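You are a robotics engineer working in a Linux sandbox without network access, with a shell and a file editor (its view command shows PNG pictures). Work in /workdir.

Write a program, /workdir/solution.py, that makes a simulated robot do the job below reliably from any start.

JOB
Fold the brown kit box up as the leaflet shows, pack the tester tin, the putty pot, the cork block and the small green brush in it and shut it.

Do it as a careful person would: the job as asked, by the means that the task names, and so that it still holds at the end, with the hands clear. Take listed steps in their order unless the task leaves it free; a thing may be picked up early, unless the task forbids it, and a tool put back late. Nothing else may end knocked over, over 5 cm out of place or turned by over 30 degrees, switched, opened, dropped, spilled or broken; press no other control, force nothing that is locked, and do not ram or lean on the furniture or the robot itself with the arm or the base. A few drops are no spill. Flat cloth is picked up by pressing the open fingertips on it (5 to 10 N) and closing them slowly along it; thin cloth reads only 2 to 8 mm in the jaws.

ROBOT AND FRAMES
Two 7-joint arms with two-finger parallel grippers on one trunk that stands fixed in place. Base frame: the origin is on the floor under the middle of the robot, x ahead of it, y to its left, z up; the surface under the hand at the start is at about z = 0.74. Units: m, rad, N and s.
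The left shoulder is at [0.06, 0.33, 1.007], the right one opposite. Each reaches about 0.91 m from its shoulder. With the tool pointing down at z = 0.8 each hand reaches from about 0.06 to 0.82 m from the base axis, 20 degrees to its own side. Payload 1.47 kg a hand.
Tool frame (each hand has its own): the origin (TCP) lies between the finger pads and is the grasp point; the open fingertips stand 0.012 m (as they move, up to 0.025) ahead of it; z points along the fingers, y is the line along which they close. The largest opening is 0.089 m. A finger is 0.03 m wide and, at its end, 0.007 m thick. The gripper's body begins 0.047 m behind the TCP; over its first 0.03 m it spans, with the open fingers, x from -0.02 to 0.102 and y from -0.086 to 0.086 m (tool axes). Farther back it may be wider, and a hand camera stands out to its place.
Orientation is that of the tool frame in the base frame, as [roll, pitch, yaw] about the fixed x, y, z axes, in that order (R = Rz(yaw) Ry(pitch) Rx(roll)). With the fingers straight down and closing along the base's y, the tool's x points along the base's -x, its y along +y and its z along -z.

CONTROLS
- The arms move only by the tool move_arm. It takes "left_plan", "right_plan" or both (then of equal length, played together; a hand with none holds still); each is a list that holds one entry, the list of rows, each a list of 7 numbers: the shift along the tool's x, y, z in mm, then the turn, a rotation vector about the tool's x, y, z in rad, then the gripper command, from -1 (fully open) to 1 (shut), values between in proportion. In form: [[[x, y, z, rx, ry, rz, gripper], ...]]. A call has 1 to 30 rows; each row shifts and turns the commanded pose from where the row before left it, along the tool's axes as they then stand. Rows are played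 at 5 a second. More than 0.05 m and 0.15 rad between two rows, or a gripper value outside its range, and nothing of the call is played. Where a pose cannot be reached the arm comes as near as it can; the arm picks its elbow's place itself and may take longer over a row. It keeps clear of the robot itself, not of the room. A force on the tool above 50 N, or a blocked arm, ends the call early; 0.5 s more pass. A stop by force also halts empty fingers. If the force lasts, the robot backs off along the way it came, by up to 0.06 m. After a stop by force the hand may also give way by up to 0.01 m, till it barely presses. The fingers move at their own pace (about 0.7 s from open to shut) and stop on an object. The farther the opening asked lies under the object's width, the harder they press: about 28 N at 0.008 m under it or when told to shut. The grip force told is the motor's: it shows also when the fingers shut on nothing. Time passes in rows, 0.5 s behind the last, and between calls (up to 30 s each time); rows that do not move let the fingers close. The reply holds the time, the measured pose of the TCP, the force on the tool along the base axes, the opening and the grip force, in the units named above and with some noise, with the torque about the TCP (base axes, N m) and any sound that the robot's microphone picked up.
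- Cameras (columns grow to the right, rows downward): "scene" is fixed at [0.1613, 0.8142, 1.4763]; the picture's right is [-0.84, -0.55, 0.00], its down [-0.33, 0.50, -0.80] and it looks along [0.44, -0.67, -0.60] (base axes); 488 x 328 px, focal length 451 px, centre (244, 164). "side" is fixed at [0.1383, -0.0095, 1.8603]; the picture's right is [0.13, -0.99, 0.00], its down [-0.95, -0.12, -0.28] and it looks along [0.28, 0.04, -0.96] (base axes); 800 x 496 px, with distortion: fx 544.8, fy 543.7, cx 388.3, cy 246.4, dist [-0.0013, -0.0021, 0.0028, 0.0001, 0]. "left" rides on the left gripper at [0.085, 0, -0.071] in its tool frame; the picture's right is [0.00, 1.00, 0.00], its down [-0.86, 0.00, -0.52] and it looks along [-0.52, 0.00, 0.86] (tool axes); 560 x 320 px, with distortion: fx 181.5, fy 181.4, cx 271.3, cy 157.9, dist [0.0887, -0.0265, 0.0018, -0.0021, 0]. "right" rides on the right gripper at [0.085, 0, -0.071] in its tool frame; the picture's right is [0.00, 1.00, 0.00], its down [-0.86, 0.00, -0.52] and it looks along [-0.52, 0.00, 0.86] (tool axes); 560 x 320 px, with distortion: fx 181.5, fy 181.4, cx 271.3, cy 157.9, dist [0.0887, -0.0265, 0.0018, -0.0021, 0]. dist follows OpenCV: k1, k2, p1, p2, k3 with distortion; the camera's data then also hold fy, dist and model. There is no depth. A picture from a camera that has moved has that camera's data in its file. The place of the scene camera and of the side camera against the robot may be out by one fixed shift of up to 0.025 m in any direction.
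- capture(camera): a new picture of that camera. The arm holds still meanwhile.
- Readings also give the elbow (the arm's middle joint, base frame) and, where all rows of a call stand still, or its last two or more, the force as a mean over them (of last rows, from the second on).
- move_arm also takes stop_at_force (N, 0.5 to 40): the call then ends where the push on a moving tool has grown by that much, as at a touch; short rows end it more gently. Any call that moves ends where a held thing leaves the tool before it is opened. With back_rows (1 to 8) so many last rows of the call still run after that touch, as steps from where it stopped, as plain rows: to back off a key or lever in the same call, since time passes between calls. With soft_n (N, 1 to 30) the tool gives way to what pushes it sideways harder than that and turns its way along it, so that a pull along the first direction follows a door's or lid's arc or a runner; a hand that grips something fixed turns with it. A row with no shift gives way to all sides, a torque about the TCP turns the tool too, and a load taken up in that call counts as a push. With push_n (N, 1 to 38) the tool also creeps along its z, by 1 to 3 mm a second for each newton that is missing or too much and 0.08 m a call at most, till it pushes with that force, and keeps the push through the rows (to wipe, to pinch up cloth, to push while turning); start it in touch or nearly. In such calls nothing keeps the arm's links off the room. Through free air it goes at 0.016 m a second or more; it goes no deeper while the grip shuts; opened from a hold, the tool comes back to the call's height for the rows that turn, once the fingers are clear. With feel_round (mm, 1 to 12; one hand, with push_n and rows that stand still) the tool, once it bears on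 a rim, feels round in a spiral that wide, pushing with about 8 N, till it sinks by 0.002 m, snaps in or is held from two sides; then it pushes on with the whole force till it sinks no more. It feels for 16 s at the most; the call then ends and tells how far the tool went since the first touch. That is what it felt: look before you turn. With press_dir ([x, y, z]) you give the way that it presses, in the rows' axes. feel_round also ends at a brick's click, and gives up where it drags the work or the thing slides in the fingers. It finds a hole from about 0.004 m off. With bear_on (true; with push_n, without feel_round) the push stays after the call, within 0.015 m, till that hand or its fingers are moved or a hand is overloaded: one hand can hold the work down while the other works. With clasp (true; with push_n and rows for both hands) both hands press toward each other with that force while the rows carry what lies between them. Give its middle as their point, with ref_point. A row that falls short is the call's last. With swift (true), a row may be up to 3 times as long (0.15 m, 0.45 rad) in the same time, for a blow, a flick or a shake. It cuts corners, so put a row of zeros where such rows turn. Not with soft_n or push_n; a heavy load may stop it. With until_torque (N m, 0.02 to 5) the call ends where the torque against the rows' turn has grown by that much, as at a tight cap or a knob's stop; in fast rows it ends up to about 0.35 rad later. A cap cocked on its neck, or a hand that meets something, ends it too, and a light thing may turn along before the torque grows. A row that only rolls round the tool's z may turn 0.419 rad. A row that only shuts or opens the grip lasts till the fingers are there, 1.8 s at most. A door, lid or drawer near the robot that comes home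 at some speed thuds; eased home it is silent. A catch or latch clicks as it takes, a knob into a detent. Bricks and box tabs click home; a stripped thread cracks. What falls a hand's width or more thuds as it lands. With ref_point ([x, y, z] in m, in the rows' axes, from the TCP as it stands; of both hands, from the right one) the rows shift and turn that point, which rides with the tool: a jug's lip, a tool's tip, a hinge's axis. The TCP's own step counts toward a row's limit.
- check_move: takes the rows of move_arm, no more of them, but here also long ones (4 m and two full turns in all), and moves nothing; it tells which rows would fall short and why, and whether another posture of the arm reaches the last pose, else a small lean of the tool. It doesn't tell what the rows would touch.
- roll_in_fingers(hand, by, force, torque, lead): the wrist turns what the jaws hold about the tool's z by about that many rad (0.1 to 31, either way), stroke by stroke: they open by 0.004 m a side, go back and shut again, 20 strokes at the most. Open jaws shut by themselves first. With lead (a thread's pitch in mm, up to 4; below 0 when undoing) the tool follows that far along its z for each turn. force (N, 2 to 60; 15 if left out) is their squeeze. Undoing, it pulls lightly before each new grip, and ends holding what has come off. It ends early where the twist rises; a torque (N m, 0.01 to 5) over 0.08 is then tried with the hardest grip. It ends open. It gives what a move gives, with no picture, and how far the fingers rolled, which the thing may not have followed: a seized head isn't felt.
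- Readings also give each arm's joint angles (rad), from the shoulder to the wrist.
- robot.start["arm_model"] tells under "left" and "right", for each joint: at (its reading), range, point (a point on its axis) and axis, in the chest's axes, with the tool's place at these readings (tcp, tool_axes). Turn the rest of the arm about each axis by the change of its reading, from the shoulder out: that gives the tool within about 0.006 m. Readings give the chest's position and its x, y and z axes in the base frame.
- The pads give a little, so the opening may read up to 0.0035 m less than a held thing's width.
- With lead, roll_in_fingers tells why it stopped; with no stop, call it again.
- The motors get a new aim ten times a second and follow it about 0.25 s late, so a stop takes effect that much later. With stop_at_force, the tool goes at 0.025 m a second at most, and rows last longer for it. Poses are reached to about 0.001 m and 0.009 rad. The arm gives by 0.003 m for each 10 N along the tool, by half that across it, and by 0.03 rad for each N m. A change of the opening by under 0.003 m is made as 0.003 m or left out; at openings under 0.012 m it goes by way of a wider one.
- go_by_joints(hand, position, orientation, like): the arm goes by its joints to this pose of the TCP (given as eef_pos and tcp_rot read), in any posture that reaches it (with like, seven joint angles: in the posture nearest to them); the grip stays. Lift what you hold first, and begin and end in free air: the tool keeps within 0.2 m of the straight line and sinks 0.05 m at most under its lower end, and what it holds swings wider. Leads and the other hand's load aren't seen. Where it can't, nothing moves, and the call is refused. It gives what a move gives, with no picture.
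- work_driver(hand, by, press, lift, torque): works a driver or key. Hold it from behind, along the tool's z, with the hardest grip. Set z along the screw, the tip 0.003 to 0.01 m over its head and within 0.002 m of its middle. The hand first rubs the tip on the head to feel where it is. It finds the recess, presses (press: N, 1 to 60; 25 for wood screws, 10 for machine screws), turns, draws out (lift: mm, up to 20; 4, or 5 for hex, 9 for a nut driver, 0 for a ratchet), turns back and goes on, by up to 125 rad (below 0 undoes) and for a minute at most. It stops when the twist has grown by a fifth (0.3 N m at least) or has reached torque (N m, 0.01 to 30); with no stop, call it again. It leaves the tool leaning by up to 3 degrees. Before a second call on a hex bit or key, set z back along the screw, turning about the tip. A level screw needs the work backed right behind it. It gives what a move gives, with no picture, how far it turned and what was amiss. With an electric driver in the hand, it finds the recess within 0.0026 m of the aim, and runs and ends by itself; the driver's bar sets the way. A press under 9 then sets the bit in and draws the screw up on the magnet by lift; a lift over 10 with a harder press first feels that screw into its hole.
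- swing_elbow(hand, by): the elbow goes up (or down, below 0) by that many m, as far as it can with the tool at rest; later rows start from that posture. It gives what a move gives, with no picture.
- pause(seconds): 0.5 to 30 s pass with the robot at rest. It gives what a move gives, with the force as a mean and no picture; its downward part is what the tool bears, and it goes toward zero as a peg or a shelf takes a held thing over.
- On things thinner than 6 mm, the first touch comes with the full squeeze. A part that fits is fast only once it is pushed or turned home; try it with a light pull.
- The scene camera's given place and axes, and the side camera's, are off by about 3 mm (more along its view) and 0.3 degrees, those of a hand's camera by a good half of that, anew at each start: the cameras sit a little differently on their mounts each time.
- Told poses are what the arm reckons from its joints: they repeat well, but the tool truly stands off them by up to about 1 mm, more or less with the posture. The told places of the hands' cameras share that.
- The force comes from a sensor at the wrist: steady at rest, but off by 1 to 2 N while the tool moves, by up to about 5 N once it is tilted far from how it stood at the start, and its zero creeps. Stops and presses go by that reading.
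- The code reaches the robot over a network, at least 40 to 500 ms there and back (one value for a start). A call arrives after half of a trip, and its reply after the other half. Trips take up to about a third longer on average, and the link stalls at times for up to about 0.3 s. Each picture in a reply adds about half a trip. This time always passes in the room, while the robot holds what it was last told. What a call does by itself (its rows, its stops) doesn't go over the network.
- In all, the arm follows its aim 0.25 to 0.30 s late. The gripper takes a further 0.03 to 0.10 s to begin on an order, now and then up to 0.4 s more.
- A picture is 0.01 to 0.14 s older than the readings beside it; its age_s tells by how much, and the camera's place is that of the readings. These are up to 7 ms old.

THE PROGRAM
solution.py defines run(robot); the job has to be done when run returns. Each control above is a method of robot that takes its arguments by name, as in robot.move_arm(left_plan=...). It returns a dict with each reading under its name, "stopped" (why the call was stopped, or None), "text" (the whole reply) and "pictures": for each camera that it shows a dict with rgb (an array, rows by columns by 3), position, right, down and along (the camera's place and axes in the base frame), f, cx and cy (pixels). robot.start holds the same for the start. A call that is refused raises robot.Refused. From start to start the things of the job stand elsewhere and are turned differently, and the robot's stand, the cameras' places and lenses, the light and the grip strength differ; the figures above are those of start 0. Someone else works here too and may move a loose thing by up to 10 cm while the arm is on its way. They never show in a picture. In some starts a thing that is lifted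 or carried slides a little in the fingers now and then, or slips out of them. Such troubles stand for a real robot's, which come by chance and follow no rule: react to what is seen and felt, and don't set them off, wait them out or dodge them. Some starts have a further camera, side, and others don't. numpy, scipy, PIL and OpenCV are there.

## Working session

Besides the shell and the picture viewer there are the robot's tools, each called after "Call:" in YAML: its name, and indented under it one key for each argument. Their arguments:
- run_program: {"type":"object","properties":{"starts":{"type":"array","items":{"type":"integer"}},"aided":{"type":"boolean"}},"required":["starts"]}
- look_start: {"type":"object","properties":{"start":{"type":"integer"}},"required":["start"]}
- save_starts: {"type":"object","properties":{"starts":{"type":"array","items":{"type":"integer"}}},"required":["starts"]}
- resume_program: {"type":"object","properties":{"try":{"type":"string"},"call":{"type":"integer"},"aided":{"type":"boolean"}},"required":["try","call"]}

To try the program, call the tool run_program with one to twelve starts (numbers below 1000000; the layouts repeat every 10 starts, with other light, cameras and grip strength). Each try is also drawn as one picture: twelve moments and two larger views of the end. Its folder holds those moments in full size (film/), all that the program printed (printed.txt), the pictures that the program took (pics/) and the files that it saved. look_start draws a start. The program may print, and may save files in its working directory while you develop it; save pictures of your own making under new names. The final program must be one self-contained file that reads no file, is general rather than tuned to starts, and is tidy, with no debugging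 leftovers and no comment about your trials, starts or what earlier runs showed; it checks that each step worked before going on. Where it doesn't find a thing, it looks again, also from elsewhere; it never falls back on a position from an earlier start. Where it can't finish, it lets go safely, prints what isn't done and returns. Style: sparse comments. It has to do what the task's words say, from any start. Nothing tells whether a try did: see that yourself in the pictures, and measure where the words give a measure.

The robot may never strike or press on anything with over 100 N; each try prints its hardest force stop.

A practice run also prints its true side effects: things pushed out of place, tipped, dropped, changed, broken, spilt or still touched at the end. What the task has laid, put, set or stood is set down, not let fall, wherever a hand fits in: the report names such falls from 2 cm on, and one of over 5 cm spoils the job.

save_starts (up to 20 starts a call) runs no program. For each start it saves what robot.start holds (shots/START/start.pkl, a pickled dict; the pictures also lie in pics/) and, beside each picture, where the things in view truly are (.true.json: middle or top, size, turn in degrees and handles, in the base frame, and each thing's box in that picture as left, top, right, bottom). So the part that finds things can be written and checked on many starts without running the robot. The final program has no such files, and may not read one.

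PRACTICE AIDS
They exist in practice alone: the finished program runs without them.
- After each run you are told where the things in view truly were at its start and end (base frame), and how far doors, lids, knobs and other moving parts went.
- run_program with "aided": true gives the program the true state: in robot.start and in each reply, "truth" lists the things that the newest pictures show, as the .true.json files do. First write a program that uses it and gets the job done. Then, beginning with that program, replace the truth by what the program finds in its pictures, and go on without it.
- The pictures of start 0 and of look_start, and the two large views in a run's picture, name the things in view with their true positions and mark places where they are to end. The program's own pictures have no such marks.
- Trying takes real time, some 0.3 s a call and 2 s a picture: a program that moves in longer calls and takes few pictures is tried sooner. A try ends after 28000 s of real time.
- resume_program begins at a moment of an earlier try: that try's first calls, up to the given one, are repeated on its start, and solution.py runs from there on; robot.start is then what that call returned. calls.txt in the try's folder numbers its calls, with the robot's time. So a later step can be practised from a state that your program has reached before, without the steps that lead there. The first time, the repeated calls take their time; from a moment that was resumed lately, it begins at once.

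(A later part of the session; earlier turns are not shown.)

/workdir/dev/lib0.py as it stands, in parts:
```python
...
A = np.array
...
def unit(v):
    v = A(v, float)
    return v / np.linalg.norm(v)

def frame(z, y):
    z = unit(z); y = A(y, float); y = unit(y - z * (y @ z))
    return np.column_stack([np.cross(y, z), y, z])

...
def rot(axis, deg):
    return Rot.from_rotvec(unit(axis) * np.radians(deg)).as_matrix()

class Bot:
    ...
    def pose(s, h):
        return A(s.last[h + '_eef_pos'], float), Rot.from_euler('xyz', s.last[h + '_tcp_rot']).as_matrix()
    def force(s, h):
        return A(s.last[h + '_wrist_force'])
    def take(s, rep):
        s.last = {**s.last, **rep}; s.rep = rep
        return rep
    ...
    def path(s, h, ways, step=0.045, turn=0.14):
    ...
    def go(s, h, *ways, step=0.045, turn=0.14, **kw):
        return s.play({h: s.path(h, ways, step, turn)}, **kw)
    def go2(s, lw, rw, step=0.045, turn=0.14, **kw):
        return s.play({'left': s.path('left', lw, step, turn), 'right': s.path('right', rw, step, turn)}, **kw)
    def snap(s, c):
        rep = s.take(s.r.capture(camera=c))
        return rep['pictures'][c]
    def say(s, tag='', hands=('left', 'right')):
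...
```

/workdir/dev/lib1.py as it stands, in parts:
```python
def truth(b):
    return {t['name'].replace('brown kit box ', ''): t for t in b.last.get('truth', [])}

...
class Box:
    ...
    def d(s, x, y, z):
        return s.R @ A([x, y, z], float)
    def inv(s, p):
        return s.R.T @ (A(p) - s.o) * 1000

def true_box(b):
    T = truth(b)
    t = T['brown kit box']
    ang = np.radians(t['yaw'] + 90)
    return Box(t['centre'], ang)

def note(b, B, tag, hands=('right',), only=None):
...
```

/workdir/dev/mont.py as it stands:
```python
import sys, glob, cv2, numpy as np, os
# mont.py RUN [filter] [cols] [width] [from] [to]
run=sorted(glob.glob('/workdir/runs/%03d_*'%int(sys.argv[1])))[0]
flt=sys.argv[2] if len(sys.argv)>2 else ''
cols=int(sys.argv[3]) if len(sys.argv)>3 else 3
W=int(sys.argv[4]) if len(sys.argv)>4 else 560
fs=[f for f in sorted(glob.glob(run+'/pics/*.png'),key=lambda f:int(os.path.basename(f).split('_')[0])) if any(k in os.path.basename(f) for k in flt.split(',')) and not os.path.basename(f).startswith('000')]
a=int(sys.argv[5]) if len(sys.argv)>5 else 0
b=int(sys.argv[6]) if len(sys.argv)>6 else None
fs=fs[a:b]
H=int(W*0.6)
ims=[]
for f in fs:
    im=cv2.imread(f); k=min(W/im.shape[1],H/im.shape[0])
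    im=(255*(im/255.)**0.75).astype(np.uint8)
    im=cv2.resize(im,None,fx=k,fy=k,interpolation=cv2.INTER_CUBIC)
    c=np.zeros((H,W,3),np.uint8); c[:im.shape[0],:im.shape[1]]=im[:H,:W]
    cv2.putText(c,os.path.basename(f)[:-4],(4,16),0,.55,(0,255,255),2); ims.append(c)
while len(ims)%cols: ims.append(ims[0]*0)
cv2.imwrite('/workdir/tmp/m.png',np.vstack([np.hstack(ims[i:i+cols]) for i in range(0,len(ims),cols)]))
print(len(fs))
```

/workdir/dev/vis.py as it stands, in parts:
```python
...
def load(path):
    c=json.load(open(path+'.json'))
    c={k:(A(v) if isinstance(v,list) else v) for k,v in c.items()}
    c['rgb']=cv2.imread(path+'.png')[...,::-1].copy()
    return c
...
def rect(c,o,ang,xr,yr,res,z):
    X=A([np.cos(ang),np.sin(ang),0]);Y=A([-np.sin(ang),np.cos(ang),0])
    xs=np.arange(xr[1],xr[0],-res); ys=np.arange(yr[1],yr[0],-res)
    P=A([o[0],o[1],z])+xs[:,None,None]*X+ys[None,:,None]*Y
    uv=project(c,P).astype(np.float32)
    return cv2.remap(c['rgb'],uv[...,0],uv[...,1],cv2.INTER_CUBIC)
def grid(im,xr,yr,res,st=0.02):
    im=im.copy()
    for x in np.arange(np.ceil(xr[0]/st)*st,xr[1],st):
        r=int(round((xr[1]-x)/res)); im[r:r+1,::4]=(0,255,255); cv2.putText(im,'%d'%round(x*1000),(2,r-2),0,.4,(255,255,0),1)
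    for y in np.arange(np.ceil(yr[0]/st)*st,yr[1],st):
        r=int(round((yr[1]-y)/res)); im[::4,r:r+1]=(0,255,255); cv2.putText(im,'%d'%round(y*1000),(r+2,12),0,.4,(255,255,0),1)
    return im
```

Call:
resume_program:
  try: "006_start0"
  call: 4
  aided: true

```text
start 0: the program ran to its end; ended at 64 s after 37 calls; force stops 0; side effects: kit box is still touched; picture: runs/007_start0/film.png
truly, at the start (base frame, m): brown kit box middle [0.499, -0.045, 0.741], turned -94.0 degrees; tester tin middle [0.402, 0.176, 0.751], turned 90.0 degrees; brown kit box inside top [0.5, -0.045, 0.743], turned -94.0 degrees; putty pot middle [0.344, -0.274, 0.751], turned 96.0 degrees; cork block middle [0.491, 0.198, 0.75], turned 76.0 degrees; small green brush middle [0.494, -0.371, 0.748], turned -67.0 degrees; brown kit box right side middle [0.489, -0.176, 0.741], turned to 0.0 degrees (shut 90.0, open 0.0); brown kit box right front ear middle [0.387, -0.168, 0.741], turned to -0.0 degrees (shut 90.0, open 0.0); brown kit box right back ear middle [0.589, -0.183, 0.741], turned to 0.0 degrees (shut 90.0, open 0.0); brown kit box left front ear middle [0.406, 0.093, 0.741], turned to -0.0 degrees (shut 90.0, open 0.0); brown kit box right lid wing middle [0.69, -0.18, 0.741], turned to 0.0 degrees (shut 90.0, open 0.0); brown kit box front wall middle [0.398, -0.038, 0.741], turned to -0.0 degrees (shut 90.0, open 0.0); brown kit box back wall middle [0.6, -0.053, 0.741], turned to -0.0 degrees (shut 90.0, open 0.0); brown kit box wall top middle [0.37, -0.036, 0.741], turned to -0.0 degrees (shut 90.0, open 0.0); brown kit box left side middle [0.508, 0.086, 0.741], turned to 0.0 degrees (shut 90.0, open 0.0); brown kit box inner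 wall middle [0.343, -0.034, 0.741], turned to -0.0 degrees (shut 90.0, open 0.0)
truly, at the end (base frame, m): brown kit box middle [0.501, -0.047, 0.741], turned -94.0 degrees; tester tin middle [0.402, 0.176, 0.751], turned 90.0 degrees; brown kit box inside top [0.503, -0.047, 0.743], turned -94.0 degrees; putty pot middle [0.344, -0.274, 0.751], turned 96.0 degrees; cork block middle [0.491, 0.198, 0.75], turned 76.0 degrees; small green brush middle [0.494, -0.371, 0.748], turned -67.0 degrees; brown kit box right side middle [0.491, -0.178, 0.742], turned to 0.0 degrees (shut 90.0, open 0.0); brown kit box left side middle [0.511, 0.084, 0.742], turned to 0.0 degrees (shut 90.0, open 0.0); brown kit box right front ear middle [0.389, -0.17, 0.742], turned to 0.0 degrees (shut 90.0, open 0.0); brown kit box right back ear middle [0.592, -0.185, 0.742], turned to 0.0 degrees (shut 90.0, open 0.0); brown kit box left back ear middle [0.611, 0.076, 0.742], turned to 0.0 degrees (shut 90.0, open 0.0); brown kit box left front ear middle [0.409, 0.091, 0.742], turned to -0.0 degrees (shut 90.0, open 0.0); brown kit box back wall middle [0.602, -0.055, 0.741], turned to 0.0 degrees (shut 90.0, open 0.0); brown kit box front wall middle [0.4, -0.039, 0.742], turned to 0.0 degrees (shut 90.0, open 0.0); brown kit box wall top middle [0.372, -0.037, 0.742], turned to -0.0 degrees (shut 90.0, open 0.0); brown kit box inner wall middle [0.345, -0.035, 0.742], turned to -0.0 degrees (shut 90.0, open 0.0)
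truly, parts that move: brown kit box right side turns from 90 (shut) to 0 (open) degrees: 0 at the start, 0 to 0 on the way, 0 at the end; brown kit box right front ear turns from 90 (shut) to 0 (open) degrees: -0 at the start, -0 to -0 on the way, 0 at the end; brown kit box right back ear turns from 90 (shut) to 0 (open) degrees: 0 at the start, 0 to 0 on the way, 0 at the end; brown kit box left front ear turns from 90 (shut) to 0 (open) degrees: -0 at the start, -0 to -0 on the way, -0 at the end; brown kit box right lid wing turns from 90 (shut) to 0 (open) degrees: 0 at the start, 0 to 0 on the way, 0 at the end; brown kit box front wall turns from 90 (shut) to 0 (open) degrees: -0 at the start, -0 to -0 on the way, 0 at the end; brown kit box back wall turns from 90 (shut) to 0 (open) degrees: -0 at the start, -0 to -0 on the way, 0 at the end; brown kit box wall top turns from 90 (shut) to 0 (open) degrees: -0 at the start, -0 to -0 on the way, -0 at the end
```

```bash
cd /workdir; ls runs; cat runs/007*/log.txt; python3 dev/mont.py 7 '' 2 700
```

```text
002_start0
003_start0
004_start0
005_start0
006_start0
007_start0
up tip[  -0.2 -172.1   20.2] r [  -0.2 -130.4   39.6] F[-0.3  0.3  0.3] box[1. 0. 1.] 0 t0
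  stopped: stopped in row 12 (right hand): the force on the tool changed by as mu
table tip[  -0.2 -169.4    1.2] r [  -0.2 -127.7   20.6] F[-0.3  0.1  0.3] box[1. 0. 1.] 0 t0
push -160 tip[   0.  -159.7    1.6] r [   0. -118.   21.] F[-0.4  0.2  0.4] box[1. 0. 1.] 0 t0
push -157 tip[   0.2 -157.1    1.7] r [   0.1 -115.4   21.1] F[-0.2  0.   0.3] box[1. 0. 1.] 0 t0
push -155 tip[   0.6 -154.7    2.2] r [   0.6 -113.    21.6] F[-0.6 -0.5  0.4] box[1. 0. 1.] 0 t0
push -154 tip[   0.7 -154.     2.7] r [   0.7 -112.2   21.9] F[-0.6 -1.9  3.3] box[1. 0. 1.] 0 t0
push -153 tip[   0.7 -153.4    3.1] r [   0.8 -111.6   22.3] F[-0.9 -2.3  3.9] box[1. 0. 1.] 0 t0
push -152 tip[   0.7 -152.5    3.4] r [   0.7 -110.6   22.5] F[-0.5 -3.1  4.7] box[1. 0. 1.] 0 t0
lift 2 tip[  -0.  -151.4    3.7] r [  -0.  -109.7   23.1] F[ 0.2 -0.6  1.4] box[1. 0. 1.] 0 t0
lift 4 tip[   0.4 -150.8    6. ] r [   0.4 -109.1   25.4] F[-0.4 -0.1  0.3] box[1. 0. 1.] 0 t0
lift 7 tip[   0.4 -150.9    8.4] r [   0.4 -109.2   27.8] F[-0.3 -0.2  0.3] box[1. 0. 1.] 0 t0
lift 10 tip[   0.3 -150.2   11.8] r [   0.3 -108.5   31.2] F[-0.3 -0.1  0.5] box[1. 0. 1.] 0 t0
lift 15 tip[   0.1 -149.2   16.5] r [   0.1 -107.6   35.9] F[-0.5 -0.1  0.4] box[1. 0. 1.] 0 t0
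lift 20 tip[   0.5 -146.7   21.3] r [   0.5 -105.    40.7] F[-0.3  0.1  0.5] box[1. 0. 1.] 0 t0
fold 15 tip[   0.2 -140.2   21.8] r [  0.2 -98.5  41.2] F[-0.5 -0.1  0.1] box[ 1. -1.  1.] 0 t0
fold 20 tip[  -0.4 -135.    21.9] r [ -0.4 -93.4  41.3] F[-0.4  0.2  0.4] box[ 1. -1.  1.] 0 t0
fold 30 tip[  -0.2 -125.3   22.2] r [ -0.2 -83.6  41.6] F[-0.3  0.   0.2] box[ 1. -1.  1.] 0 t0
fold 40 tip[  -0.3 -114.8   21.3] r [ -0.3 -73.1  40.7] F[-0.4  0.   0. ] box[ 1. -1.  1.] 0 t0
fold 45 tip[   0.1 -109.9   22.2] r [  0.1 -68.3  41.6] F[-0.3  0.1  0.3] box[ 1. -1.  1.] 0 t0
fold 50 tip[   0.2 -104.9   21.3] r [  0.2 -63.2  40.7] F[-0.3 -0.   0.2] box[ 1. -1.  1.] 0 t0
back 45 tip[   0.4 -109.8   22. ] r [  0.4 -68.1  41.4] F[-0.5 -0.1  0.4] box[ 2. -1.  1.] 0 t0
back 42 tip[  -0.  -112.8   22.1] r [ -0.  -71.1  41.5] F[-0.4  0.1  0.4] box[ 2. -1.  1.] 0 t0
back 39 tip[   0.3 -115.6   21.7] r [  0.3 -74.   41.1] F[-0.4  0.1  0.6] box[ 2. -1.  1.] 0 t0
back 36 tip[   0.4 -119.    22.1] r [  0.4 -77.4  41.5] F[-0.4  0.   0.4] box[ 2. -1.  1.] 0 t0
back 33 tip[   0.6 -122.4   21.6] r [  0.6 -80.8  41. ] F[-0.6 -0.1  0.4] box[ 2. -1.  1.] 0 t0
back 30 tip[   0.2 -124.9   21.9] r [  0.2 -83.2  41.3] F[-0.4 -0.   0.4] box[ 2. -1.  1.] 0 t0
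back 20 tip[  -0.  -135.5   21.1] r [ -0.1 -93.8  40.5] F[-0.5 -0.1  0.4] box[ 2. -1.  1.] 0 t0
back 10 tip[   0.2 -145.5   21.2] r [   0.1 -103.8   40.6] F[-0.2  0.   0.5] box[ 2. -1.  1.] 0 t0
wait       r [   0.1 -103.7   40.7] F[-0.2  0.   0.4] box[ 2. -1.  1.] 0 t0
wait       r [   0.1 -103.7   40.7] F[-0.1 -0.   0.3] box[ 2. -1.  1.] 0 t0
wait       r [   0.1 -103.7   40.7] F[-0.1 -0.   0.3] box[ 2. -1.  1.] 0 t0
6
```

```bash
cd /workdir; cat > dev/e5.py <<'EOF'
def run(robot):
    b = Bot(robot)
    B = true_box(b)
    D = frame([0,0,-1], B.d(0,1,0))
    S = ((None,), (None,))
    def test(h, o, s, R, tip, g):
        b.go2(*[[(b.cmd[k][0] + [0,0,0.07], None, 1)] for k in ('left', 'right')])
        B = true_box(b)
        def at(y, z): return B.p(0, s * y, z) - R @ tip
        def tipnote(tag):
            p, Q = b.pose(h); note(b, B, tag + ' tip%s' % np.round(B.inv(p + Q @ tip), 1), [h])
        W = {o: [(B.p(0,-s*70,100), D, 1), (B.p(0,-s*70,32), D, 1)], h: [(at(170, 80), R, g), (at(170, 8), R, g)]}
        b.go2(W['left'], W['right'])
        b.go(o, (B.p(0,-s*70,15),), step=0.003, stop_at_force=4)
        b.go(o, (None,), (None,), (None,), (None,), (None,), push_n=25, bear_on=True); note(b, B, 'bear', [o])
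        b.go(h, (at(165, -5),), step=0.002, stop_at_force=4); tipnote('table')
        p, Q = b.pose(h); z0 = B.inv(p + Q @ tip)[2] - 0.3
        for y in np.arange(158, 145, -1.5):
            b.go(h, (at(y,z0),), *S); tipnote('push %s' % y)
            if abs((B.R.T @ b.force(h))[1]) > 7: break
        y0 = y
        for dz in (2, 4, 6, 8, 11, 15, 20):
            y = y0 - (49 - np.sqrt(49**2 - dz**2))
            b.go(h, (at(y,z0+dz),), *S); tipnote('lift %s' % dz)
        b.snap(h)
        if abs(truth(b).get(h + ' side', {'now': 99})['now']) > 8:
            for y in (140, 130, 120, 110, 105, 108, 111, 114, 118, 122, 130, 140, 150):
                b.go(h, (at(y,z0+20),), *S); tipnote('fold %s' % y)
    test('right', 'left', -1, rot(B.d(1,0,0), 2.5) @ D, A([0, -0.0444, 0.012]), -1)
    b.go('right', (b.cmd['right'][0] + [0,0,0.05],))
    test('left', 'right', 1, D, A([0, -0.006, 0.0244]), 1)
    b.snap('scene')
EOF
cat dev/lib0.py dev/lib1.py dev/e5.py > solution.py
```

```text
(no output)
```

Call:
run_program:
  starts: [0]
  aided: true

```text
start 0: the program ran to its end; ended at 69 s after 52 calls; force stops 0; side effects: kit box is still touched; picture: runs/008_start0/film.png
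truly, at the start (base frame, m): brown kit box middle [0.499, -0.045, 0.741], turned -94.0 degrees; tester tin middle [0.402, 0.176, 0.751], turned 90.0 degrees; brown kit box inside top [0.5, -0.045, 0.743], turned -94.0 degrees; putty pot middle [0.344, -0.274, 0.751], turned 96.0 degrees; cork block middle [0.491, 0.198, 0.75], turned 76.0 degrees; small green brush middle [0.494, -0.371, 0.748], turned -67.0 degrees; brown kit box right side middle [0.489, -0.176, 0.741], turned to 0.0 degrees (shut 90.0, open 0.0); brown kit box right front ear middle [0.387, -0.168, 0.741], turned to -0.0 degrees (shut 90.0, open 0.0); brown kit box right back ear middle [0.589, -0.183, 0.741], turned to 0.0 degrees (shut 90.0, open 0.0); brown kit box left front ear middle [0.406, 0.093, 0.741], turned to -0.0 degrees (shut 90.0, open 0.0); brown kit box right lid wing middle [0.69, -0.18, 0.741], turned to 0.0 degrees (shut 90.0, open 0.0); brown kit box front wall middle [0.398, -0.038, 0.741], turned to -0.0 degrees (shut 90.0, open 0.0); brown kit box back wall middle [0.6, -0.053, 0.741], turned to -0.0 degrees (shut 90.0, open 0.0); brown kit box wall top middle [0.37, -0.036, 0.741], turned to -0.0 degrees (shut 90.0, open 0.0); brown kit box left side middle [0.508, 0.086, 0.741], turned to 0.0 degrees (shut 90.0, open 0.0); brown kit box inner wall middle [0.343, -0.034, 0.741], turned to -0.0 degrees (shut 90.0, open 0.0)
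truly, at the end (base frame, m): brown kit box middle [0.504, -0.04, 0.741], turned -94.0 degrees; tester tin middle [0.402, 0.176, 0.751], turned 90.0 degrees; brown kit box inside top [0.505, -0.041, 0.743], turned -94.0 degrees; putty pot middle [0.344, -0.274, 0.751], turned 96.0 degrees; cork block middle [0.491, 0.198, 0.75], turned 76.0 degrees; small green brush middle [0.494, -0.371, 0.748], turned -67.0 degrees; brown kit box left side middle [0.513, 0.09, 0.742], turned to 0.1 degrees (shut 90.0, open 0.0); brown kit box right side middle [0.494, -0.171, 0.744], turned to 6.1 degrees (shut 90.0, open 0.0); brown kit box left front ear middle [0.411, 0.098, 0.742], turned to 0.0 degrees (shut 90.0, open 0.0); brown kit box left back ear middle [0.614, 0.083, 0.742], turned to 0.0 degrees (shut 90.0, open 0.0); brown kit box right back ear middle [0.594, -0.178, 0.744], turned to 0.0 degrees (shut 90.0, open 0.0); brown kit box right front ear middle [0.392, -0.163, 0.744], turned to 0.0 degrees (shut 90.0, open 0.0); brown kit box back wall middle [0.605, -0.048, 0.742], turned to 0.0 degrees (shut 90.0, open 0.0); brown kit box front wall middle [0.402, -0.033, 0.742], turned to 0.1 degrees (shut 90.0, open 0.0); brown kit box wall top middle [0.375, -0.031, 0.742], turned to -0.0 degrees (shut 90.0, open 0.0); brown kit box inner wall middle [0.347, -0.029, 0.742], turned to -0.0 degrees (shut 90.0, open 0.0)
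truly, parts that move: brown kit box right side turns from 90 (shut) to 0 (open) degrees: 0 at the start, 0 to 22.1 on the way, 6.1 at the end; brown kit box right front ear turns from 90 (shut) to 0 (open) degrees: -0 at the start, -0 to -0 on the way, 0 at the end; brown kit box right back ear turns from 90 (shut) to 0 (open) degrees: 0 at the start, 0 to 0 on the way, 0 at the end; brown kit box left front ear turns from 90 (shut) to 0 (open) degrees: -0 at the start, -0 to -0 on the way, 0 at the end; brown kit box right lid wing turns from 90 (shut) to 0 (open) degrees: 0 at the start, 0 to 0 on the way, 0 at the end; brown kit box front wall turns from 90 (shut) to 0 (open) degrees: -0 at the start, -0 to 0.1 on the way, 0.1 at the end; brown kit box back wall turns from 90 (shut) to 0 (open) degrees: -0 at the start, -0 to -0 on the way, 0 at the end; brown kit box wall top turns from 90 (shut) to 0 (open) degrees: -0 at the start, -0 to -0 on the way, -0 at the end
```

```bash
cd /workdir; cat runs/008*/log.txt; python3 dev/mont.py 8 '' 2 700
```

```text
  stopped: stopped in row 4 (left hand): the force on the tool changed by as much
bear       l [ 2.4 69.4 26.4] F[-6.7  4.1 19.9] box[ 1. -1.  1.] 0 t0
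  stopped: stopped in row 6 (right hand): the force on the tool changed by as muc
table tip[  -0.7 -167.9    0.9] r [  -0.5 -124.    14.7] F[-0.3  0.2  0.2] box[ 1. -1.  1.] 0 t0
push 158.0 tip[  -0.5 -158.3    0.4] r [  -0.4 -114.4   14. ] F[-0.2 -0.7  2.1] box[ 1. -1.  1.] 0 t0
push 156.5 tip[  -0.6 -156.8    0.5] r [  -0.4 -112.9   14.1] F[-0.6 -1.1  2.4] box[ 1. -1.  1.] 0 t0
push 155.0 tip[  -0.3 -156.2    0.4] r [  -0.2 -112.3   13.9] F[-0.4 -2.6  2.7] box[ 1. -1.  1.] 0 t0
push 153.5 tip[  -0.3 -156.2    0.4] r [  -0.1 -112.3   13.9] F[-0.8 -4.8  1.5] box[ 1. -1.  1.] 0 t0
push 152.0 tip[  -0.1 -156.2    0.3] r [   0.1 -112.2   13.7] F[-1.8 -7.   2.4] box[ 1. -1.  1.] 0 t0
push 150.5 tip[  -0.1 -156.1    0.4] r [   0.2 -112.1   13.7] F[-1.4 -8.1  2.6] box[ 1. -1.  1.] 0 t0
lift 2 tip[   0.1 -156.1    1.1] r [   0.3 -112.2   14.6] F[-0.6 -7.8  0. ] rs=1 box[ 2. -1.  1.] 0 t0
lift 4 tip[   0.1 -156.     2.7] r [   0.4 -112.    16.2] F[-0.3 -7.6 -0.4] rs=3 box[ 2. -1.  1.] 0 t0
lift 6 tip[   0.  -155.8    4.4] r [   0.3 -111.9   17.9] F[ 0.8 -8.7 -0.6] rs=4 box[ 2. -1.  1.] 0 t0
lift 8 tip[   0.1 -155.6    6.4] r [   0.5 -111.6   19.9] F[ 0.8 -8.8 -0.9] rs=7 box[ 2. -1.  1.] 0 t0
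lift 11 tip[   0.1 -155.     9.4] r [   0.4 -111.    22.9] F[ 0.8 -8.3 -1.4] rs=10 box[ 2. -1.  1.] 0 t0
lift 15 tip[   0.1 -154.1   13.1] r [   0.5 -110.1   26.6] F[-0.4 -8.5 -1.9] rs=15 box[ 2. -1.  1.] 0 t0
lift 20 tip[   0.2 -152.1   18.9] r [   0.5 -108.1   32.4] F[ 0.1 -8.6 -0.9] rs=22 box[ 2. -1.  1.] 0 t0
fold 140 tip[   1.3 -148.5   19.5] r [   1.7 -104.4   32.7] F[ -0.1 -12.7   1.3] rs=22 box[3. 2. 1.] 0 t0
fold 130 tip[  -0.1 -129.7   19.9] r [ -0.  -85.8  33.7] F[-0.1  0.4  0.1] rs=6 box[4. 4. 1.] 0 t0
fold 120 tip[   0.  -120.6   20.3] r [  0.1 -76.7  34.1] F[-0.3  0.1  0.1] rs=6 box[4. 3. 1.] 0 t0
fold 110 tip[  -0.2 -109.9   19.8] r [ -0.1 -66.1  33.6] F[-0.2  0.1  0.2] rs=6 box[4. 3. 1.] 0 t0
fold 105 tip[   0.4 -106.4   19.6] r [  0.4 -62.6  33.7] F[-1.3 -3.1  1.1] rs=6 box[4. 3. 1.] 0 t0
fold 108 tip[  -0.3 -107.7   20.2] r [ -0.2 -63.9  34.1] F[-0.3 -0.2  0.3] rs=6 box[4. 3. 1.] 0 t0
fold 111 tip[   0.1 -110.9   19.8] r [  0.2 -67.1  33.5] F[-0.4 -0.1  0.1] rs=6 box[4. 3. 1.] 0 t0
fold 114 tip[  -0.6 -113.7   20.1] r [ -0.5 -69.8  33.9] F[-0.4 -0.1  0.3] rs=6 box[4. 3. 1.] 0 t0
fold 118 tip[  -0.3 -118.6   19.5] r [ -0.2 -74.7  33.3] F[-0.2  0.   0.3] rs=6 box[4. 3. 1.] 0 t0
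fold 122 tip[  -0.3 -122.1   19.8] r [ -0.1 -78.2  33.6] F[-0.3 -0.1  0.4] rs=6 box[4. 3. 1.] 0 t0
fold 130 tip[  -0.4 -129.6   20.2] r [ -0.3 -85.7  34. ] F[-0.3 -0.1  0.2] rs=6 box[4. 3. 1.] 0 t0
fold 140 tip[  -0.1 -139.8   19.9] r [ -0.  -95.9  33.7] F[-0.4 -0.2  0.3] rs=6 box[4. 3. 1.] 0 t0
fold 150 tip[  -0.  -149.9   19.9] r [   0.1 -106.1   33.7] F[-0.2 -0.1  0.3] rs=6 box[4. 3. 1.] 0 t0
  stopped: stopped in row 4 (right hand): the force on the tool changed by as muc
bear       r [  1.2 -69.5  26.7] F[-5.8 -6.1 21.1] rs=6 box[1. 1. 1.] 0 t0
  stopped: stopped in row 2 (left hand): the force on the tool changed by as much
table tip[ -0.7 170.9  -0.6] l [ -0.6 176.9  23.8] F[-1.3  0.5  3.6] rs=6 box[1. 1. 1.] 0 t0
push 158.0 tip[ -0.4 158.3  -0.7] l [ -0.4 164.3  23.7] F[-0.1  0.1  1.6] rs=6 box[1. 1. 1.] 0 t0
push 156.5 tip[ -0.4 158.3  -0.7] l [ -0.4 164.3  23.7] F[-0.9  1.2  2.6] rs=6 box[1. 1. 1.] 0 t0
push 155.0 tip[ -0.3 158.2  -0.7] l [ -0.2 164.1  23.7] F[-2.2  3.9  3.7] rs=6 box[1. 2. 1.] 0 t0
push 153.5 tip[ -0.3 158.   -0.7] l [ -0.2 163.9  23.7] F[-2.3  5.7  4. ] rs=6 box[1. 2. 1.] 0 t0
push 152.0 tip[ -0.3 158.   -0.6] l [ -0.2 163.8  23.8] F[-2.4  7.5  4.4] rs=6 box[1. 2. 1.] 0 t0
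lift 2 tip[ -0.3 157.9  -0.7] l [ -0.2 163.7  23.8] F[-0.6  6.9  0.5] rs=6 box[1. 2. 1.] 0 t0
lift 4 tip[  0.1 157.5   0.8] l [  0.1 163.3  25.3] F[-0.3  6.8 -0.5] ls=2 rs=6 box[1. 2. 1.] 0 t0
lift 6 tip[  0.  157.7   3. ] l [  0.1 163.5  27.5] F[-0.1  6.7 -1.2] ls=4 rs=6 box[1. 2. 1.] 0 t0
lift 8 tip[ -0.  157.4   4.8] l [  0.  163.2  29.3] F[ 0.2  6.6 -1.4] ls=7 rs=6 box[1. 2. 1.] 0 t0
lift 11 tip[ -0.1 156.7   8.2] l [ -0.  162.5  32.7] F[ 1.6  6.8 -1.9] ls=10 rs=6 box[1. 2. 1.] 0 t0
lift 15 tip[ -0.2 156.2  11.2] l [ -0.1 162.   35.7] F[ 1.   6.7 -1.9] ls=14 rs=6 box[1. 2. 1.] 0 t0
lift 20 tip[ -0.  148.8  19.3] l [  0.  154.8  43.7] F[-0. -0.  0.] rs=6 box[1. 2. 1.] 0 t0
3
```

```bash
cd /workdir; cat > dev/top.py <<'EOF'
import sys; sys.path.insert(0,'dev')
from vis import *
import pickle
ims=[]
for s in range(10):
    d=pickle.load(open(f'shots/{s}/start.pkl','rb'))
    xr=(0.1,1.05);yr=(-0.65,0.65);res=0.0022
    acc=[]
    for cam in ['side','scene']:
        c=d['pictures'][cam]
        acc.append(rect(c,(0,0),0,xr,yr,res,0.742))
    im=np.where((acc[1].sum(2)>0)[...,None],acc[1],acc[0]) if s in (1,4,9,6) else np.where((acc[0].sum(2)>0)[...,None],acc[0],acc[1])
    im=(255*(im/255.)**0.7).astype(np.uint8)
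    im=grid(im,xr,yr,res,0.1)
    for sy in (-0.33,0.33):
        cv2.circle(im,(int((yr[1]-sy)/res),int((xr[1]-0.06)/res)),int(0.715/res),(255,0,0),1)
    cv2.putText(im,str(s),(30,50),0,1,(255,255,0),2)
    ims.append(im)
ims+=[ims[0]*0]*2
cv2.imwrite('tmp/a.png',np.vstack([np.hstack(ims[i*3:i*3+3]) for i in range(4)])[...,::-1])
EOF
python3 dev/top.py
```

```text
(no output)
```

View /workdir/tmp/a.png

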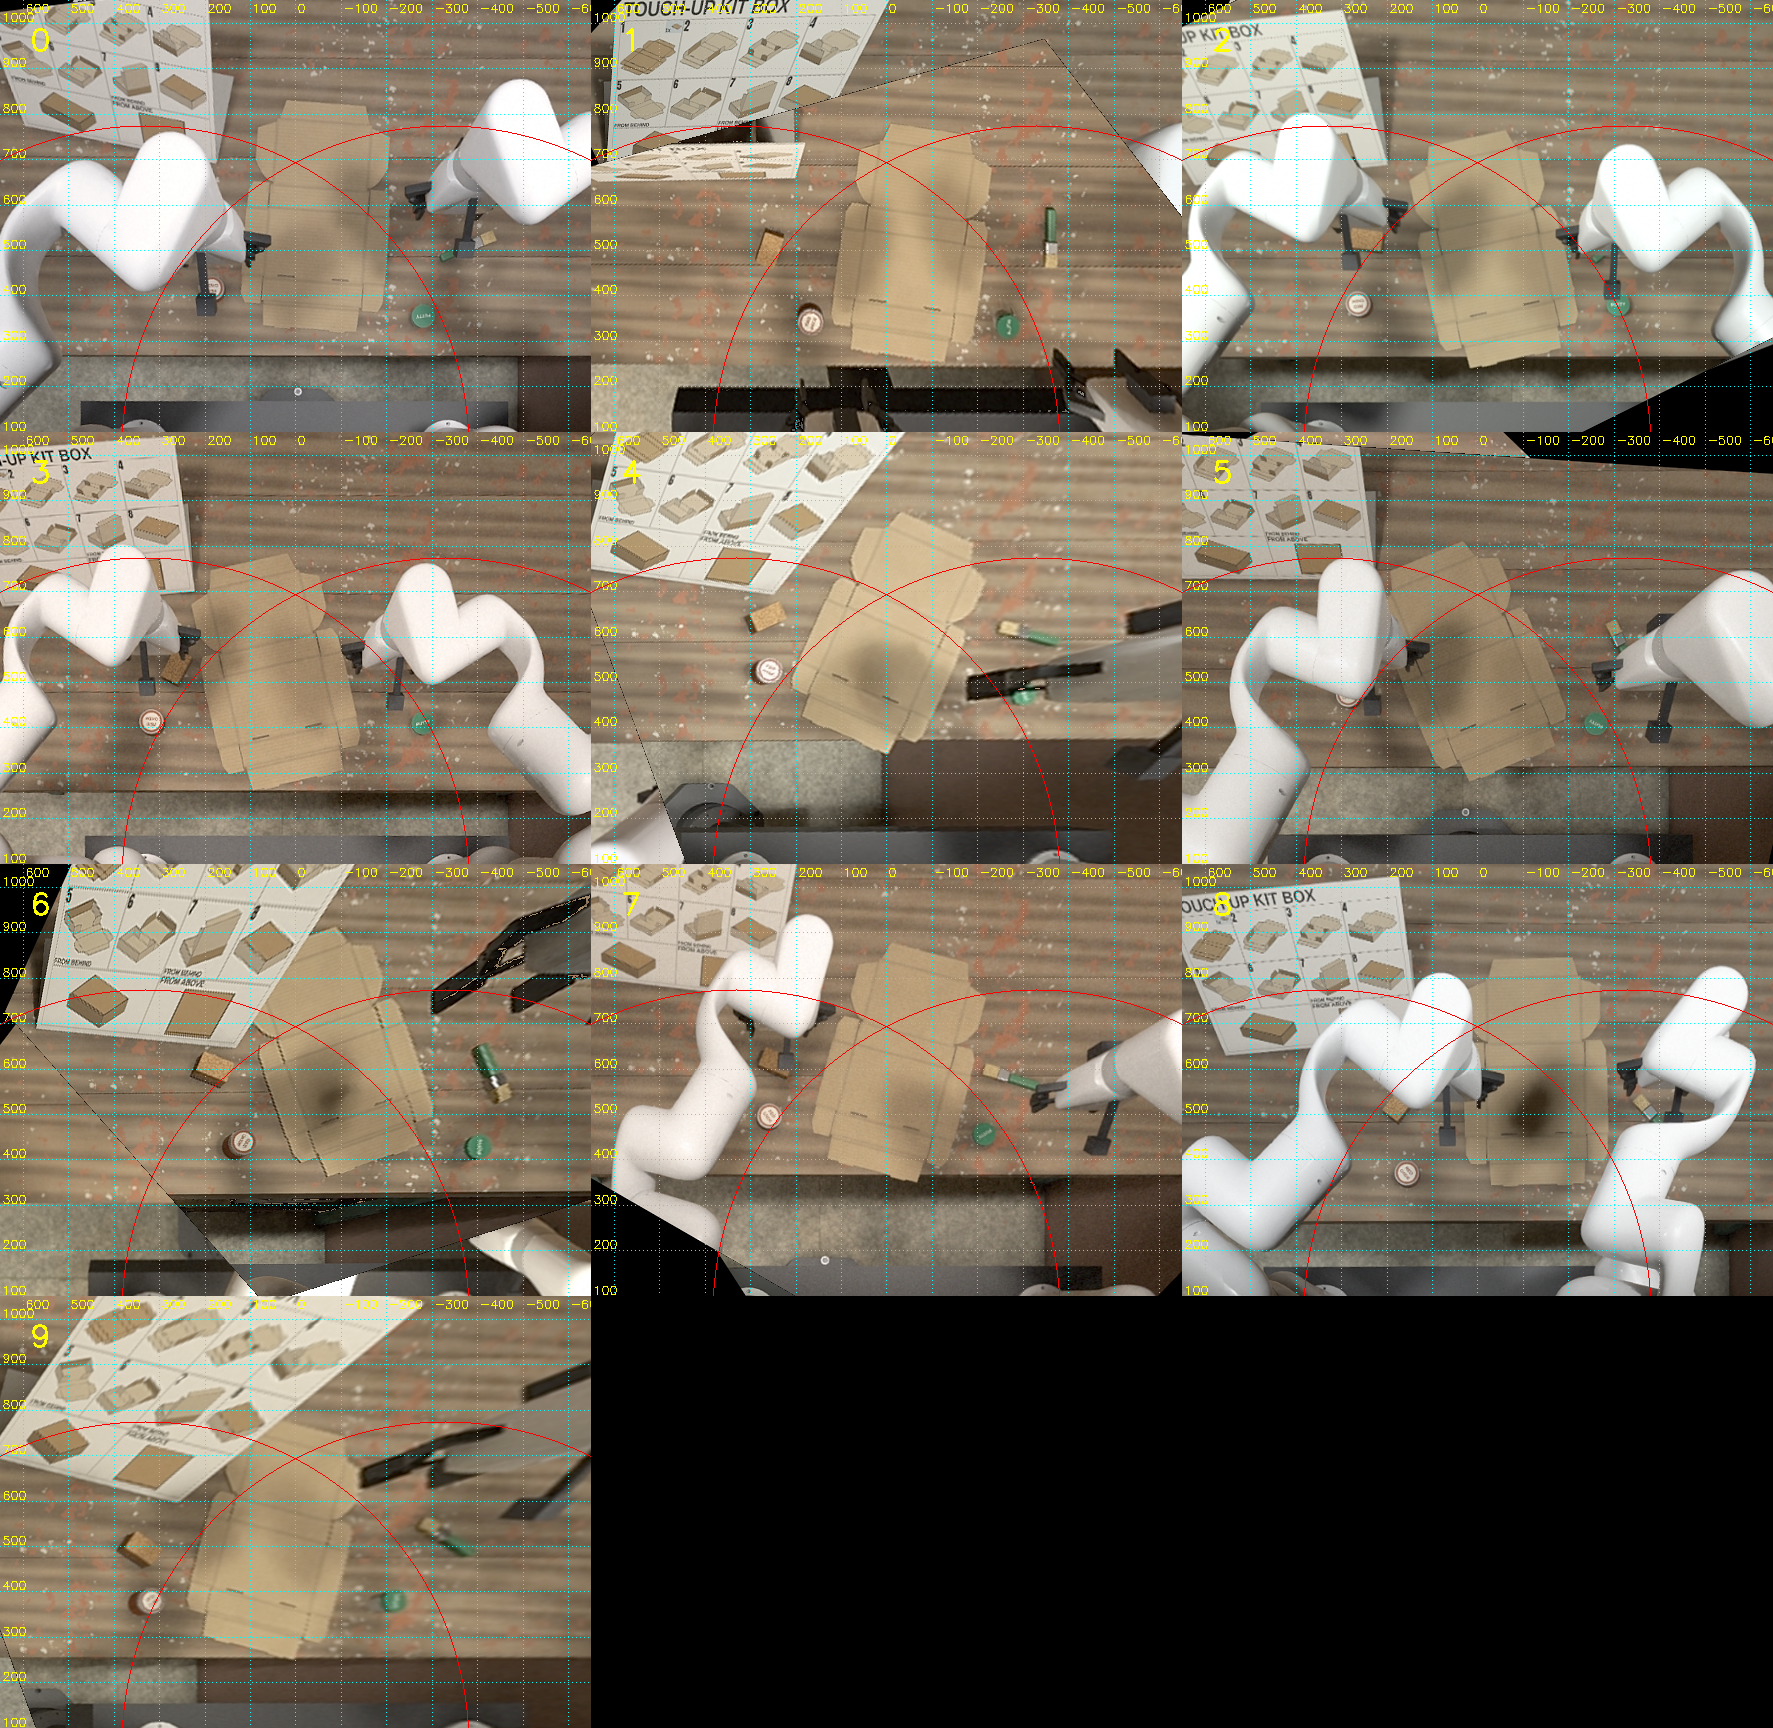

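```bash
cd /workdir; cat > dev/kin.py <<'EOF'
class Arm:
    def __init__(s, model, chest):
        s.q0 = A(model['at']); s.lim = A(model['range'])
        s.pt = A(model['point']) + chest; s.ax = A(model['axis'])
        s.ax /= np.linalg.norm(s.ax, axis=1)[:, None]
        s.tcp = A(model['tcp']) + chest
        s.R0 = Rot.from_matrix(A(model['tool_axes']).T).as_matrix()
    def fk(s, q):
        R, t = np.eye(3), np.zeros(3)
        pts, axes = [], []
        for p, a, d in zip(s.pt, s.ax, A(q) - s.q0):
            pts.append(R @ p + t); axes.append(R @ a)
            Q = cv2.Rodrigues(a * d)[0]
            t = R @ (p - Q @ p) + t; R = R @ Q
        p = R @ s.tcp + t
        pts, axes = A(pts), A(axes)
        J = np.vstack([np.cross(axes, p - pts).T, axes.T])
        return p, R @ s.R0, J, pts
EOF
cat >> dev/lib1.py <<'EOF'

import pickle
REC = []
def record(b):
    for h in ('left', 'right'):
        if h + '_mean force' in b.rep:
            REC.append((h, b.cmd[h], b.pose(h), b.last[h + '_joint angles'], b.rep[h + '_mean force'], b.last[h + '_moment']))
    pickle.dump(REC, open('rec.pkl', 'wb'))
EOF
cat > dev/e6.py <<'EOF'
S = ((None,), (None,))
OTHER = {'left': 'right', 'right': 'left'}
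SIGN = {'left': 1, 'right': -1}
SHUT = A([0, 0, 0.0244])

def press(b, B, h, x, y, R, z=2.8, force=22):
    b.go(h, (B.p(x, y, z - 10) - R @ SHUT,), step=0.003, stop_at_force=3)
    p = b.pose(h)[0]
    rad = unit([p[0] - 0.06, p[1] - 0.33 * SIGN[h], 0])
    q = p + force * (A([0, 0, -0.00038]) - 0.00016 * rad)
    b.go(h, (q,), *S, step=0.003); note(b, B, 'press', [h]); record(b)

def run(robot):
    b = Bot(robot)
    for h in ('right', 'left'):
        o = OTHER[h]; s = SIGN[h]
        b.go2(*[[(b.cmd[k][0] * [1, 1, 0] + [0, 0, 0.88], None, None)] for k in ('left', 'right')])
        B = true_box(b)
        D = frame([0,0,-1], B.d(0,1,0))
        R = rot(B.d(-s,0,0), 2.5) @ D
        Rh = rot(B.d(s,0,0), 22) @ D
        tip = A([0, s * 0.0444, 0.0128])
        def at(y, z): return B.p(0, s * y, z) - R @ tip
        def tipnote(tag):
            p, Q = b.pose(h); note(b, B, tag + ' tip%s' % np.round(B.inv(p + Q @ tip), 1), [h]); record(b)
        W = {o: [(B.p(0,-s*45,90) - Rh @ SHUT, Rh, 1), (B.p(0,-s*45,12) - Rh @ SHUT,)], h: [(at(165, 90), R, -1), (at(165, 8),)]}
        b.go2(W['left'], W['right'])
        press(b, B, o, 0, -s*45, Rh)
        b.go(h, (at(165, -5),), step=0.002, stop_at_force=4); tipnote('table')
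        p, Q = b.pose(h); z0 = B.inv(p + Q @ tip)[2] - 0.5
        b.go(h, (at(151, z0),), *S, step=0.005); tipnote('push')
        p, Q = b.pose(h); edge = s * B.inv(p + Q @ tip)[1]; H = edge - 49
        def arc(t, pre, low=0):
            t = np.radians(t)
            return at(H + 49 * np.cos(t) + 1.4 * np.sin(t) - pre, z0 + 49 * np.sin(t) + 1.4 * (1 - np.cos(t)) - low)
        b.go(h, *[(arc(t, 5),) for t in (0, 3, 6, 10, 15, 20, 25, 30)], *S); tipnote('30')
        b.go(h, *[(arc(t, 5 - (t - 30) / 15),) for t in (35, 40, 45, 50, 55, 60)], *S); tipnote('60')
        b.go(h, *[(arc(t, p),) for t, p in ((52, 2), (45, 0), (42, -5))], (arc(42, -5, 15),), *S); tipnote('regrip')
        b.go(h, *[(arc(t, 3, 15),) for t in (44, 52, 60, 68, 76, 84, 90)], *S); tipnote('90')
        for over in (0, 6, 10, 13):
            b.go(h, (at(H + 1.4 - 3 - over, 35),), *S, step=0.005); tipnote('over %d' % over)
            b.go(h, (at(H + 18, 35),), *S, step=0.01); tipnote('free')
        b.take(robot.pause(seconds=20)); tipnote('wait')
        b.snap('scene')
        if h == 'right':
            b.go(h, (at(H + 18, 35),)); b.go2([(b.cmd[o][0] + [0, 0, 0.012],)], [(at(H + 18, 45),)])
EOF
cat dev/lib0.py dev/kin.py dev/lib1.py dev/e6.py > solution.py
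```

```text
(no output)
```

Call:
run_program:
  starts: [0]
  aided: true

```text
start 0: the program ran to its end; ended at 115 s after 42 calls; force stops 0; side effects: kit box is still touched; picture: runs/009_start0/film.png
truly, at the start (base frame, m): brown kit box middle [0.499, -0.045, 0.741], turned -94.0 degrees; tester tin middle [0.402, 0.176, 0.751], turned 90.0 degrees; brown kit box inside top [0.5, -0.045, 0.743], turned -94.0 degrees; putty pot middle [0.344, -0.274, 0.751], turned 96.0 degrees; cork block middle [0.491, 0.198, 0.75], turned 76.0 degrees; small green brush middle [0.494, -0.371, 0.748], turned -67.0 degrees; brown kit box right side middle [0.489, -0.176, 0.741], turned to 0.0 degrees (shut 90.0, open 0.0); brown kit box right front ear middle [0.387, -0.168, 0.741], turned to -0.0 degrees (shut 90.0, open 0.0); brown kit box right back ear middle [0.589, -0.183, 0.741], turned to 0.0 degrees (shut 90.0, open 0.0); brown kit box left front ear middle [0.406, 0.093, 0.741], turned to -0.0 degrees (shut 90.0, open 0.0); brown kit box right lid wing middle [0.69, -0.18, 0.741], turned to 0.0 degrees (shut 90.0, open 0.0); brown kit box front wall middle [0.398, -0.038, 0.741], turned to -0.0 degrees (shut 90.0, open 0.0); brown kit box back wall middle [0.6, -0.053, 0.741], turned to -0.0 degrees (shut 90.0, open 0.0); brown kit box wall top middle [0.37, -0.036, 0.741], turned to -0.0 degrees (shut 90.0, open 0.0); brown kit box left side middle [0.508, 0.086, 0.741], turned to 0.0 degrees (shut 90.0, open 0.0); brown kit box inner wall middle [0.343, -0.034, 0.741], turned to -0.0 degrees (shut 90.0, open 0.0)
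truly, at the end (base frame, m): brown kit box middle [0.501, -0.038, 0.741], turned -94.0 degrees; tester tin middle [0.402, 0.176, 0.751], turned 90.0 degrees; brown kit box inside top [0.502, -0.038, 0.743], turned -94.0 degrees; putty pot middle [0.344, -0.274, 0.751], turned 96.0 degrees; cork block middle [0.491, 0.198, 0.75], turned 76.0 degrees; small green brush middle [0.494, -0.371, 0.748], turned -67.0 degrees; brown kit box left side middle [0.511, 0.093, 0.742], turned to 1.1 degrees (shut 90.0, open 0.0); brown kit box right side middle [0.491, -0.169, 0.742], turned to 0.0 degrees (shut 90.0, open 0.0); brown kit box back wall middle [0.602, -0.046, 0.741], turned to 0.0 degrees (shut 90.0, open 0.0); brown kit box front wall middle [0.4, -0.031, 0.742], turned to 0.0 degrees (shut 90.0, open 0.0); brown kit box left back ear middle [0.611, 0.085, 0.742], turned to 0.0 degrees (shut 90.0, open 0.0); brown kit box right back ear middle [0.591, -0.177, 0.742], turned to 0.0 degrees (shut 90.0, open 0.0); brown kit box right front ear middle [0.388, -0.161, 0.742], turned to 0.0 degrees (shut 90.0, open 0.0); brown kit box left front ear middle [0.408, 0.1, 0.742], turned to -0.0 degrees (shut 90.0, open 0.0); brown kit box wall top middle [0.372, -0.028, 0.742], turned to 0.0 degrees (shut 90.0, open 0.0); brown kit box inner wall middle [0.345, -0.026, 0.742], turned to 0.0 degrees (shut 90.0, open 0.0)
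truly, parts that move: brown kit box right side turns from 90 (shut) to 0 (open) degrees: 0 at the start, 0 to 11.8 on the way, 0 at the end; brown kit box right front ear turns from 90 (shut) to 0 (open) degrees: -0 at the start, -0 to 0.1 on the way, 0 at the end; brown kit box right back ear turns from 90 (shut) to 0 (open) degrees: 0 at the start, 0 to 0 on the way, 0 at the end; brown kit box left front ear turns from 90 (shut) to 0 (open) degrees: -0 at the start, -0 to -0 on the way, -0 at the end; brown kit box right lid wing turns from 90 (shut) to 0 (open) degrees: 0 at the start, 0 to 0 on the way, 0 at the end; brown kit box front wall turns from 90 (shut) to 0 (open) degrees: -0 at the start, -0 to -0 on the way, 0 at the end; brown kit box back wall turns from 90 (shut) to 0 (open) degrees: -0 at the start, -0 to 0.7 on the way, 0 at the end; brown kit box wall top turns from 90 (shut) to 0 (open) degrees: -0 at the start, -0 to -0 on the way, 0 at the end
```

```bash
cd /workdir; cat runs/009*/log.txt; python3 dev/mont.py 9 '' 2 600
```

```text
  stopped: stopped in row 5 (left hand): the force on the tool changed by as much
press      l [ 0.6 54.8 25.7] F[-2.2  1.5 13.5] box[ 0. -1.  1.] 0 t0
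  stopped: stopped in row 6 (right hand): the force on the tool changed by as muc
table tip[  -0.1 -165.3   -0.3] r [  -0.  -121.5   14.5] F[-0.3  0.1  0.2] box[ 0. -1.  1.] 0 t0
push tip[   0.3 -153.    -0.2] r [   0.4 -109.1   14.3] F[-0.4 -3.7  2.2] box[-0.  2.  1.] 0 t0
30 tip[   0.6 -146.    21.8] r [   0.8 -102.2   36.5] F[ 0.2 -6.1 -1.7] bw=1 ls=2 rs=12 box[1. 7. 6.] 0 t2
60 tip[  -0.4 -126.8   42.9] r [ -0.4 -83.   57.8] F[-0.2 -0.   0.2] ls=1 box[2. 7. 1.] 0 t0
regrip tip[  -0.2 -146.3   17.6] r [  -0.2 -102.6   32.5] F[-0.2  0.1 -0.1] ls=1 box[2. 7. 1.] 0 t0
90 tip[   0.1 -102.6   34.4] r [  0.1 -58.8  49.3] F[-0.2  0.   0.1] ls=1 box[2. 7. 1.] 0 t0
over 0 tip[  -0.1 -102.4   35.7] r [ -0.1 -58.7  50.6] F[-0.2 -0.   0.2] ls=1 box[2. 7. 1.] 0 t0
free tip[   0.2 -122.2   35.4] r [  0.2 -78.5  50.3] F[-0.2  0.1  0.3] ls=1 box[2. 7. 1.] 0 t0
over 6 tip[  0.6 -95.7  35.2] r [  0.5 -52.   50.1] F[-0.3 -0.   0.3] ls=1 box[2. 7. 1.] 0 t0
free tip[  -0.2 -121.5   35.6] r [ -0.3 -77.8  50.5] F[-0.1  0.1  0.3] ls=1 box[2. 7. 1.] 0 t0
over 10 tip[  0.4 -92.4  35.4] r [  0.4 -48.7  50.3] F[-0.2  0.   0.2] ls=1 box[2. 7. 1.] 0 t0
free tip[  -0.  -121.5   35.5] r [ -0.1 -77.8  50.4] F[-0.2 -0.   0.3] ls=1 box[2. 7. 1.] 0 t0
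over 13 tip[  0.5 -88.8  35.4] r [  0.4 -45.1  50.3] F[-0.3 -0.4  0.2] ls=1 box[2. 7. 1.] 0 t0
free tip[   0.2 -121.7   35.5] r [  0.1 -78.   50.4] F[-0.4 -0.1  0.1] ls=1 box[2. 7. 1.] 0 t0
wait tip[   0.2 -121.7   35.4] r [  0.1 -78.   50.3] F[-0.4 -0.1 -0. ] ls=1 box[2. 7. 1.] 0 t0
  stopped: stopped in row 5 (right hand): the force on the tool changed by as muc
press      r [  0.2 -53.7  25.8] F[ 0.  -1.2 15. ] ls=1 box[0. 0. 1.] 0 t0
table tip[  2.9 163.3   1.2] l [  2.8 119.6  16.1] F[-0.2  0.2  0.1] ls=1 box[0. 0. 1.] 0 t0
push tip[  3.3 149.7   7.5] l [  3.  106.   22.5] F[-0.1  0.1 -0.1] ls=1 box[0. 0. 1.] 0 t0
30 tip[  3.  137.1  32.7] l [ 2.8 93.4 47.7] F[-0.   0.1 -0.2] ls=1 box[0. 0. 1.] 0 t0
60 tip[  3.1 121.7  51.6] l [ 2.9 78.  66.6] F[ 0. -0.  0.] ls=1 box[0. 0. 1.] 0 t0
regrip tip[  2.9 141.6  26.3] l [ 2.7 97.8 41.2] F[ 0.1  0.1 -0.2] ls=1 box[0. 0. 1.] 0 t0
90 tip[ 3.3 97.8 43.7] l [ 3.1 54.2 58.7] F[ 0.1  0.1 -0. ] ls=1 box[0. 0. 1.] 0 t0
over 0 tip[ 3.1 98.  42.2] l [ 2.9 54.2 57.1] F[-0.   0.3  0.1] ls=1 box[0. 0. 1.] 0 t0
free tip[  3.1 116.9  42.6] l [ 2.8 73.2 57.5] F[-0.2  0.1  0. ] ls=1 box[0. 0. 1.] 0 t0
over 6 tip[ 3.5 91.5 42.2] l [ 3.3 47.7 57.2] F[0.  0.  0.1] ls=1 box[0. 0. 1.] 0 t0
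free tip[  3.1 116.9  42.7] l [ 2.9 73.2 57.7] F[-0.   0.1  0. ] ls=1 box[0. 0. 1.] 0 t0
over 10 tip[ 3.1 87.3 42.9] l [ 2.9 43.6 57.8] F[-0.1  0.1  0. ] ls=1 box[0. 0. 1.] 0 t0
free tip[  2.4 117.4  42.5] l [ 2.3 73.7 57.5] F[-0.2  0.1 -0. ] ls=1 box[0. 0. 1.] 0 t0
over 13 tip[ 2.9 84.5 42.6] l [ 2.7 40.8 57.7] F[-0.1  1.2  0.2] ls=1 box[0. 0. 1.] 0 t0
free tip[  3.  116.7  42.7] l [ 2.8 73.  57.7] F[-0.  -0.1 -0.1] ls=1 box[0. 0. 1.] 0 t0
wait tip[  3.  116.7  42.6] l [ 2.8 73.  57.6] F[-0.1 -0.2 -0.2] ls=1 box[0. 0. 1.] 0 t0
2
```

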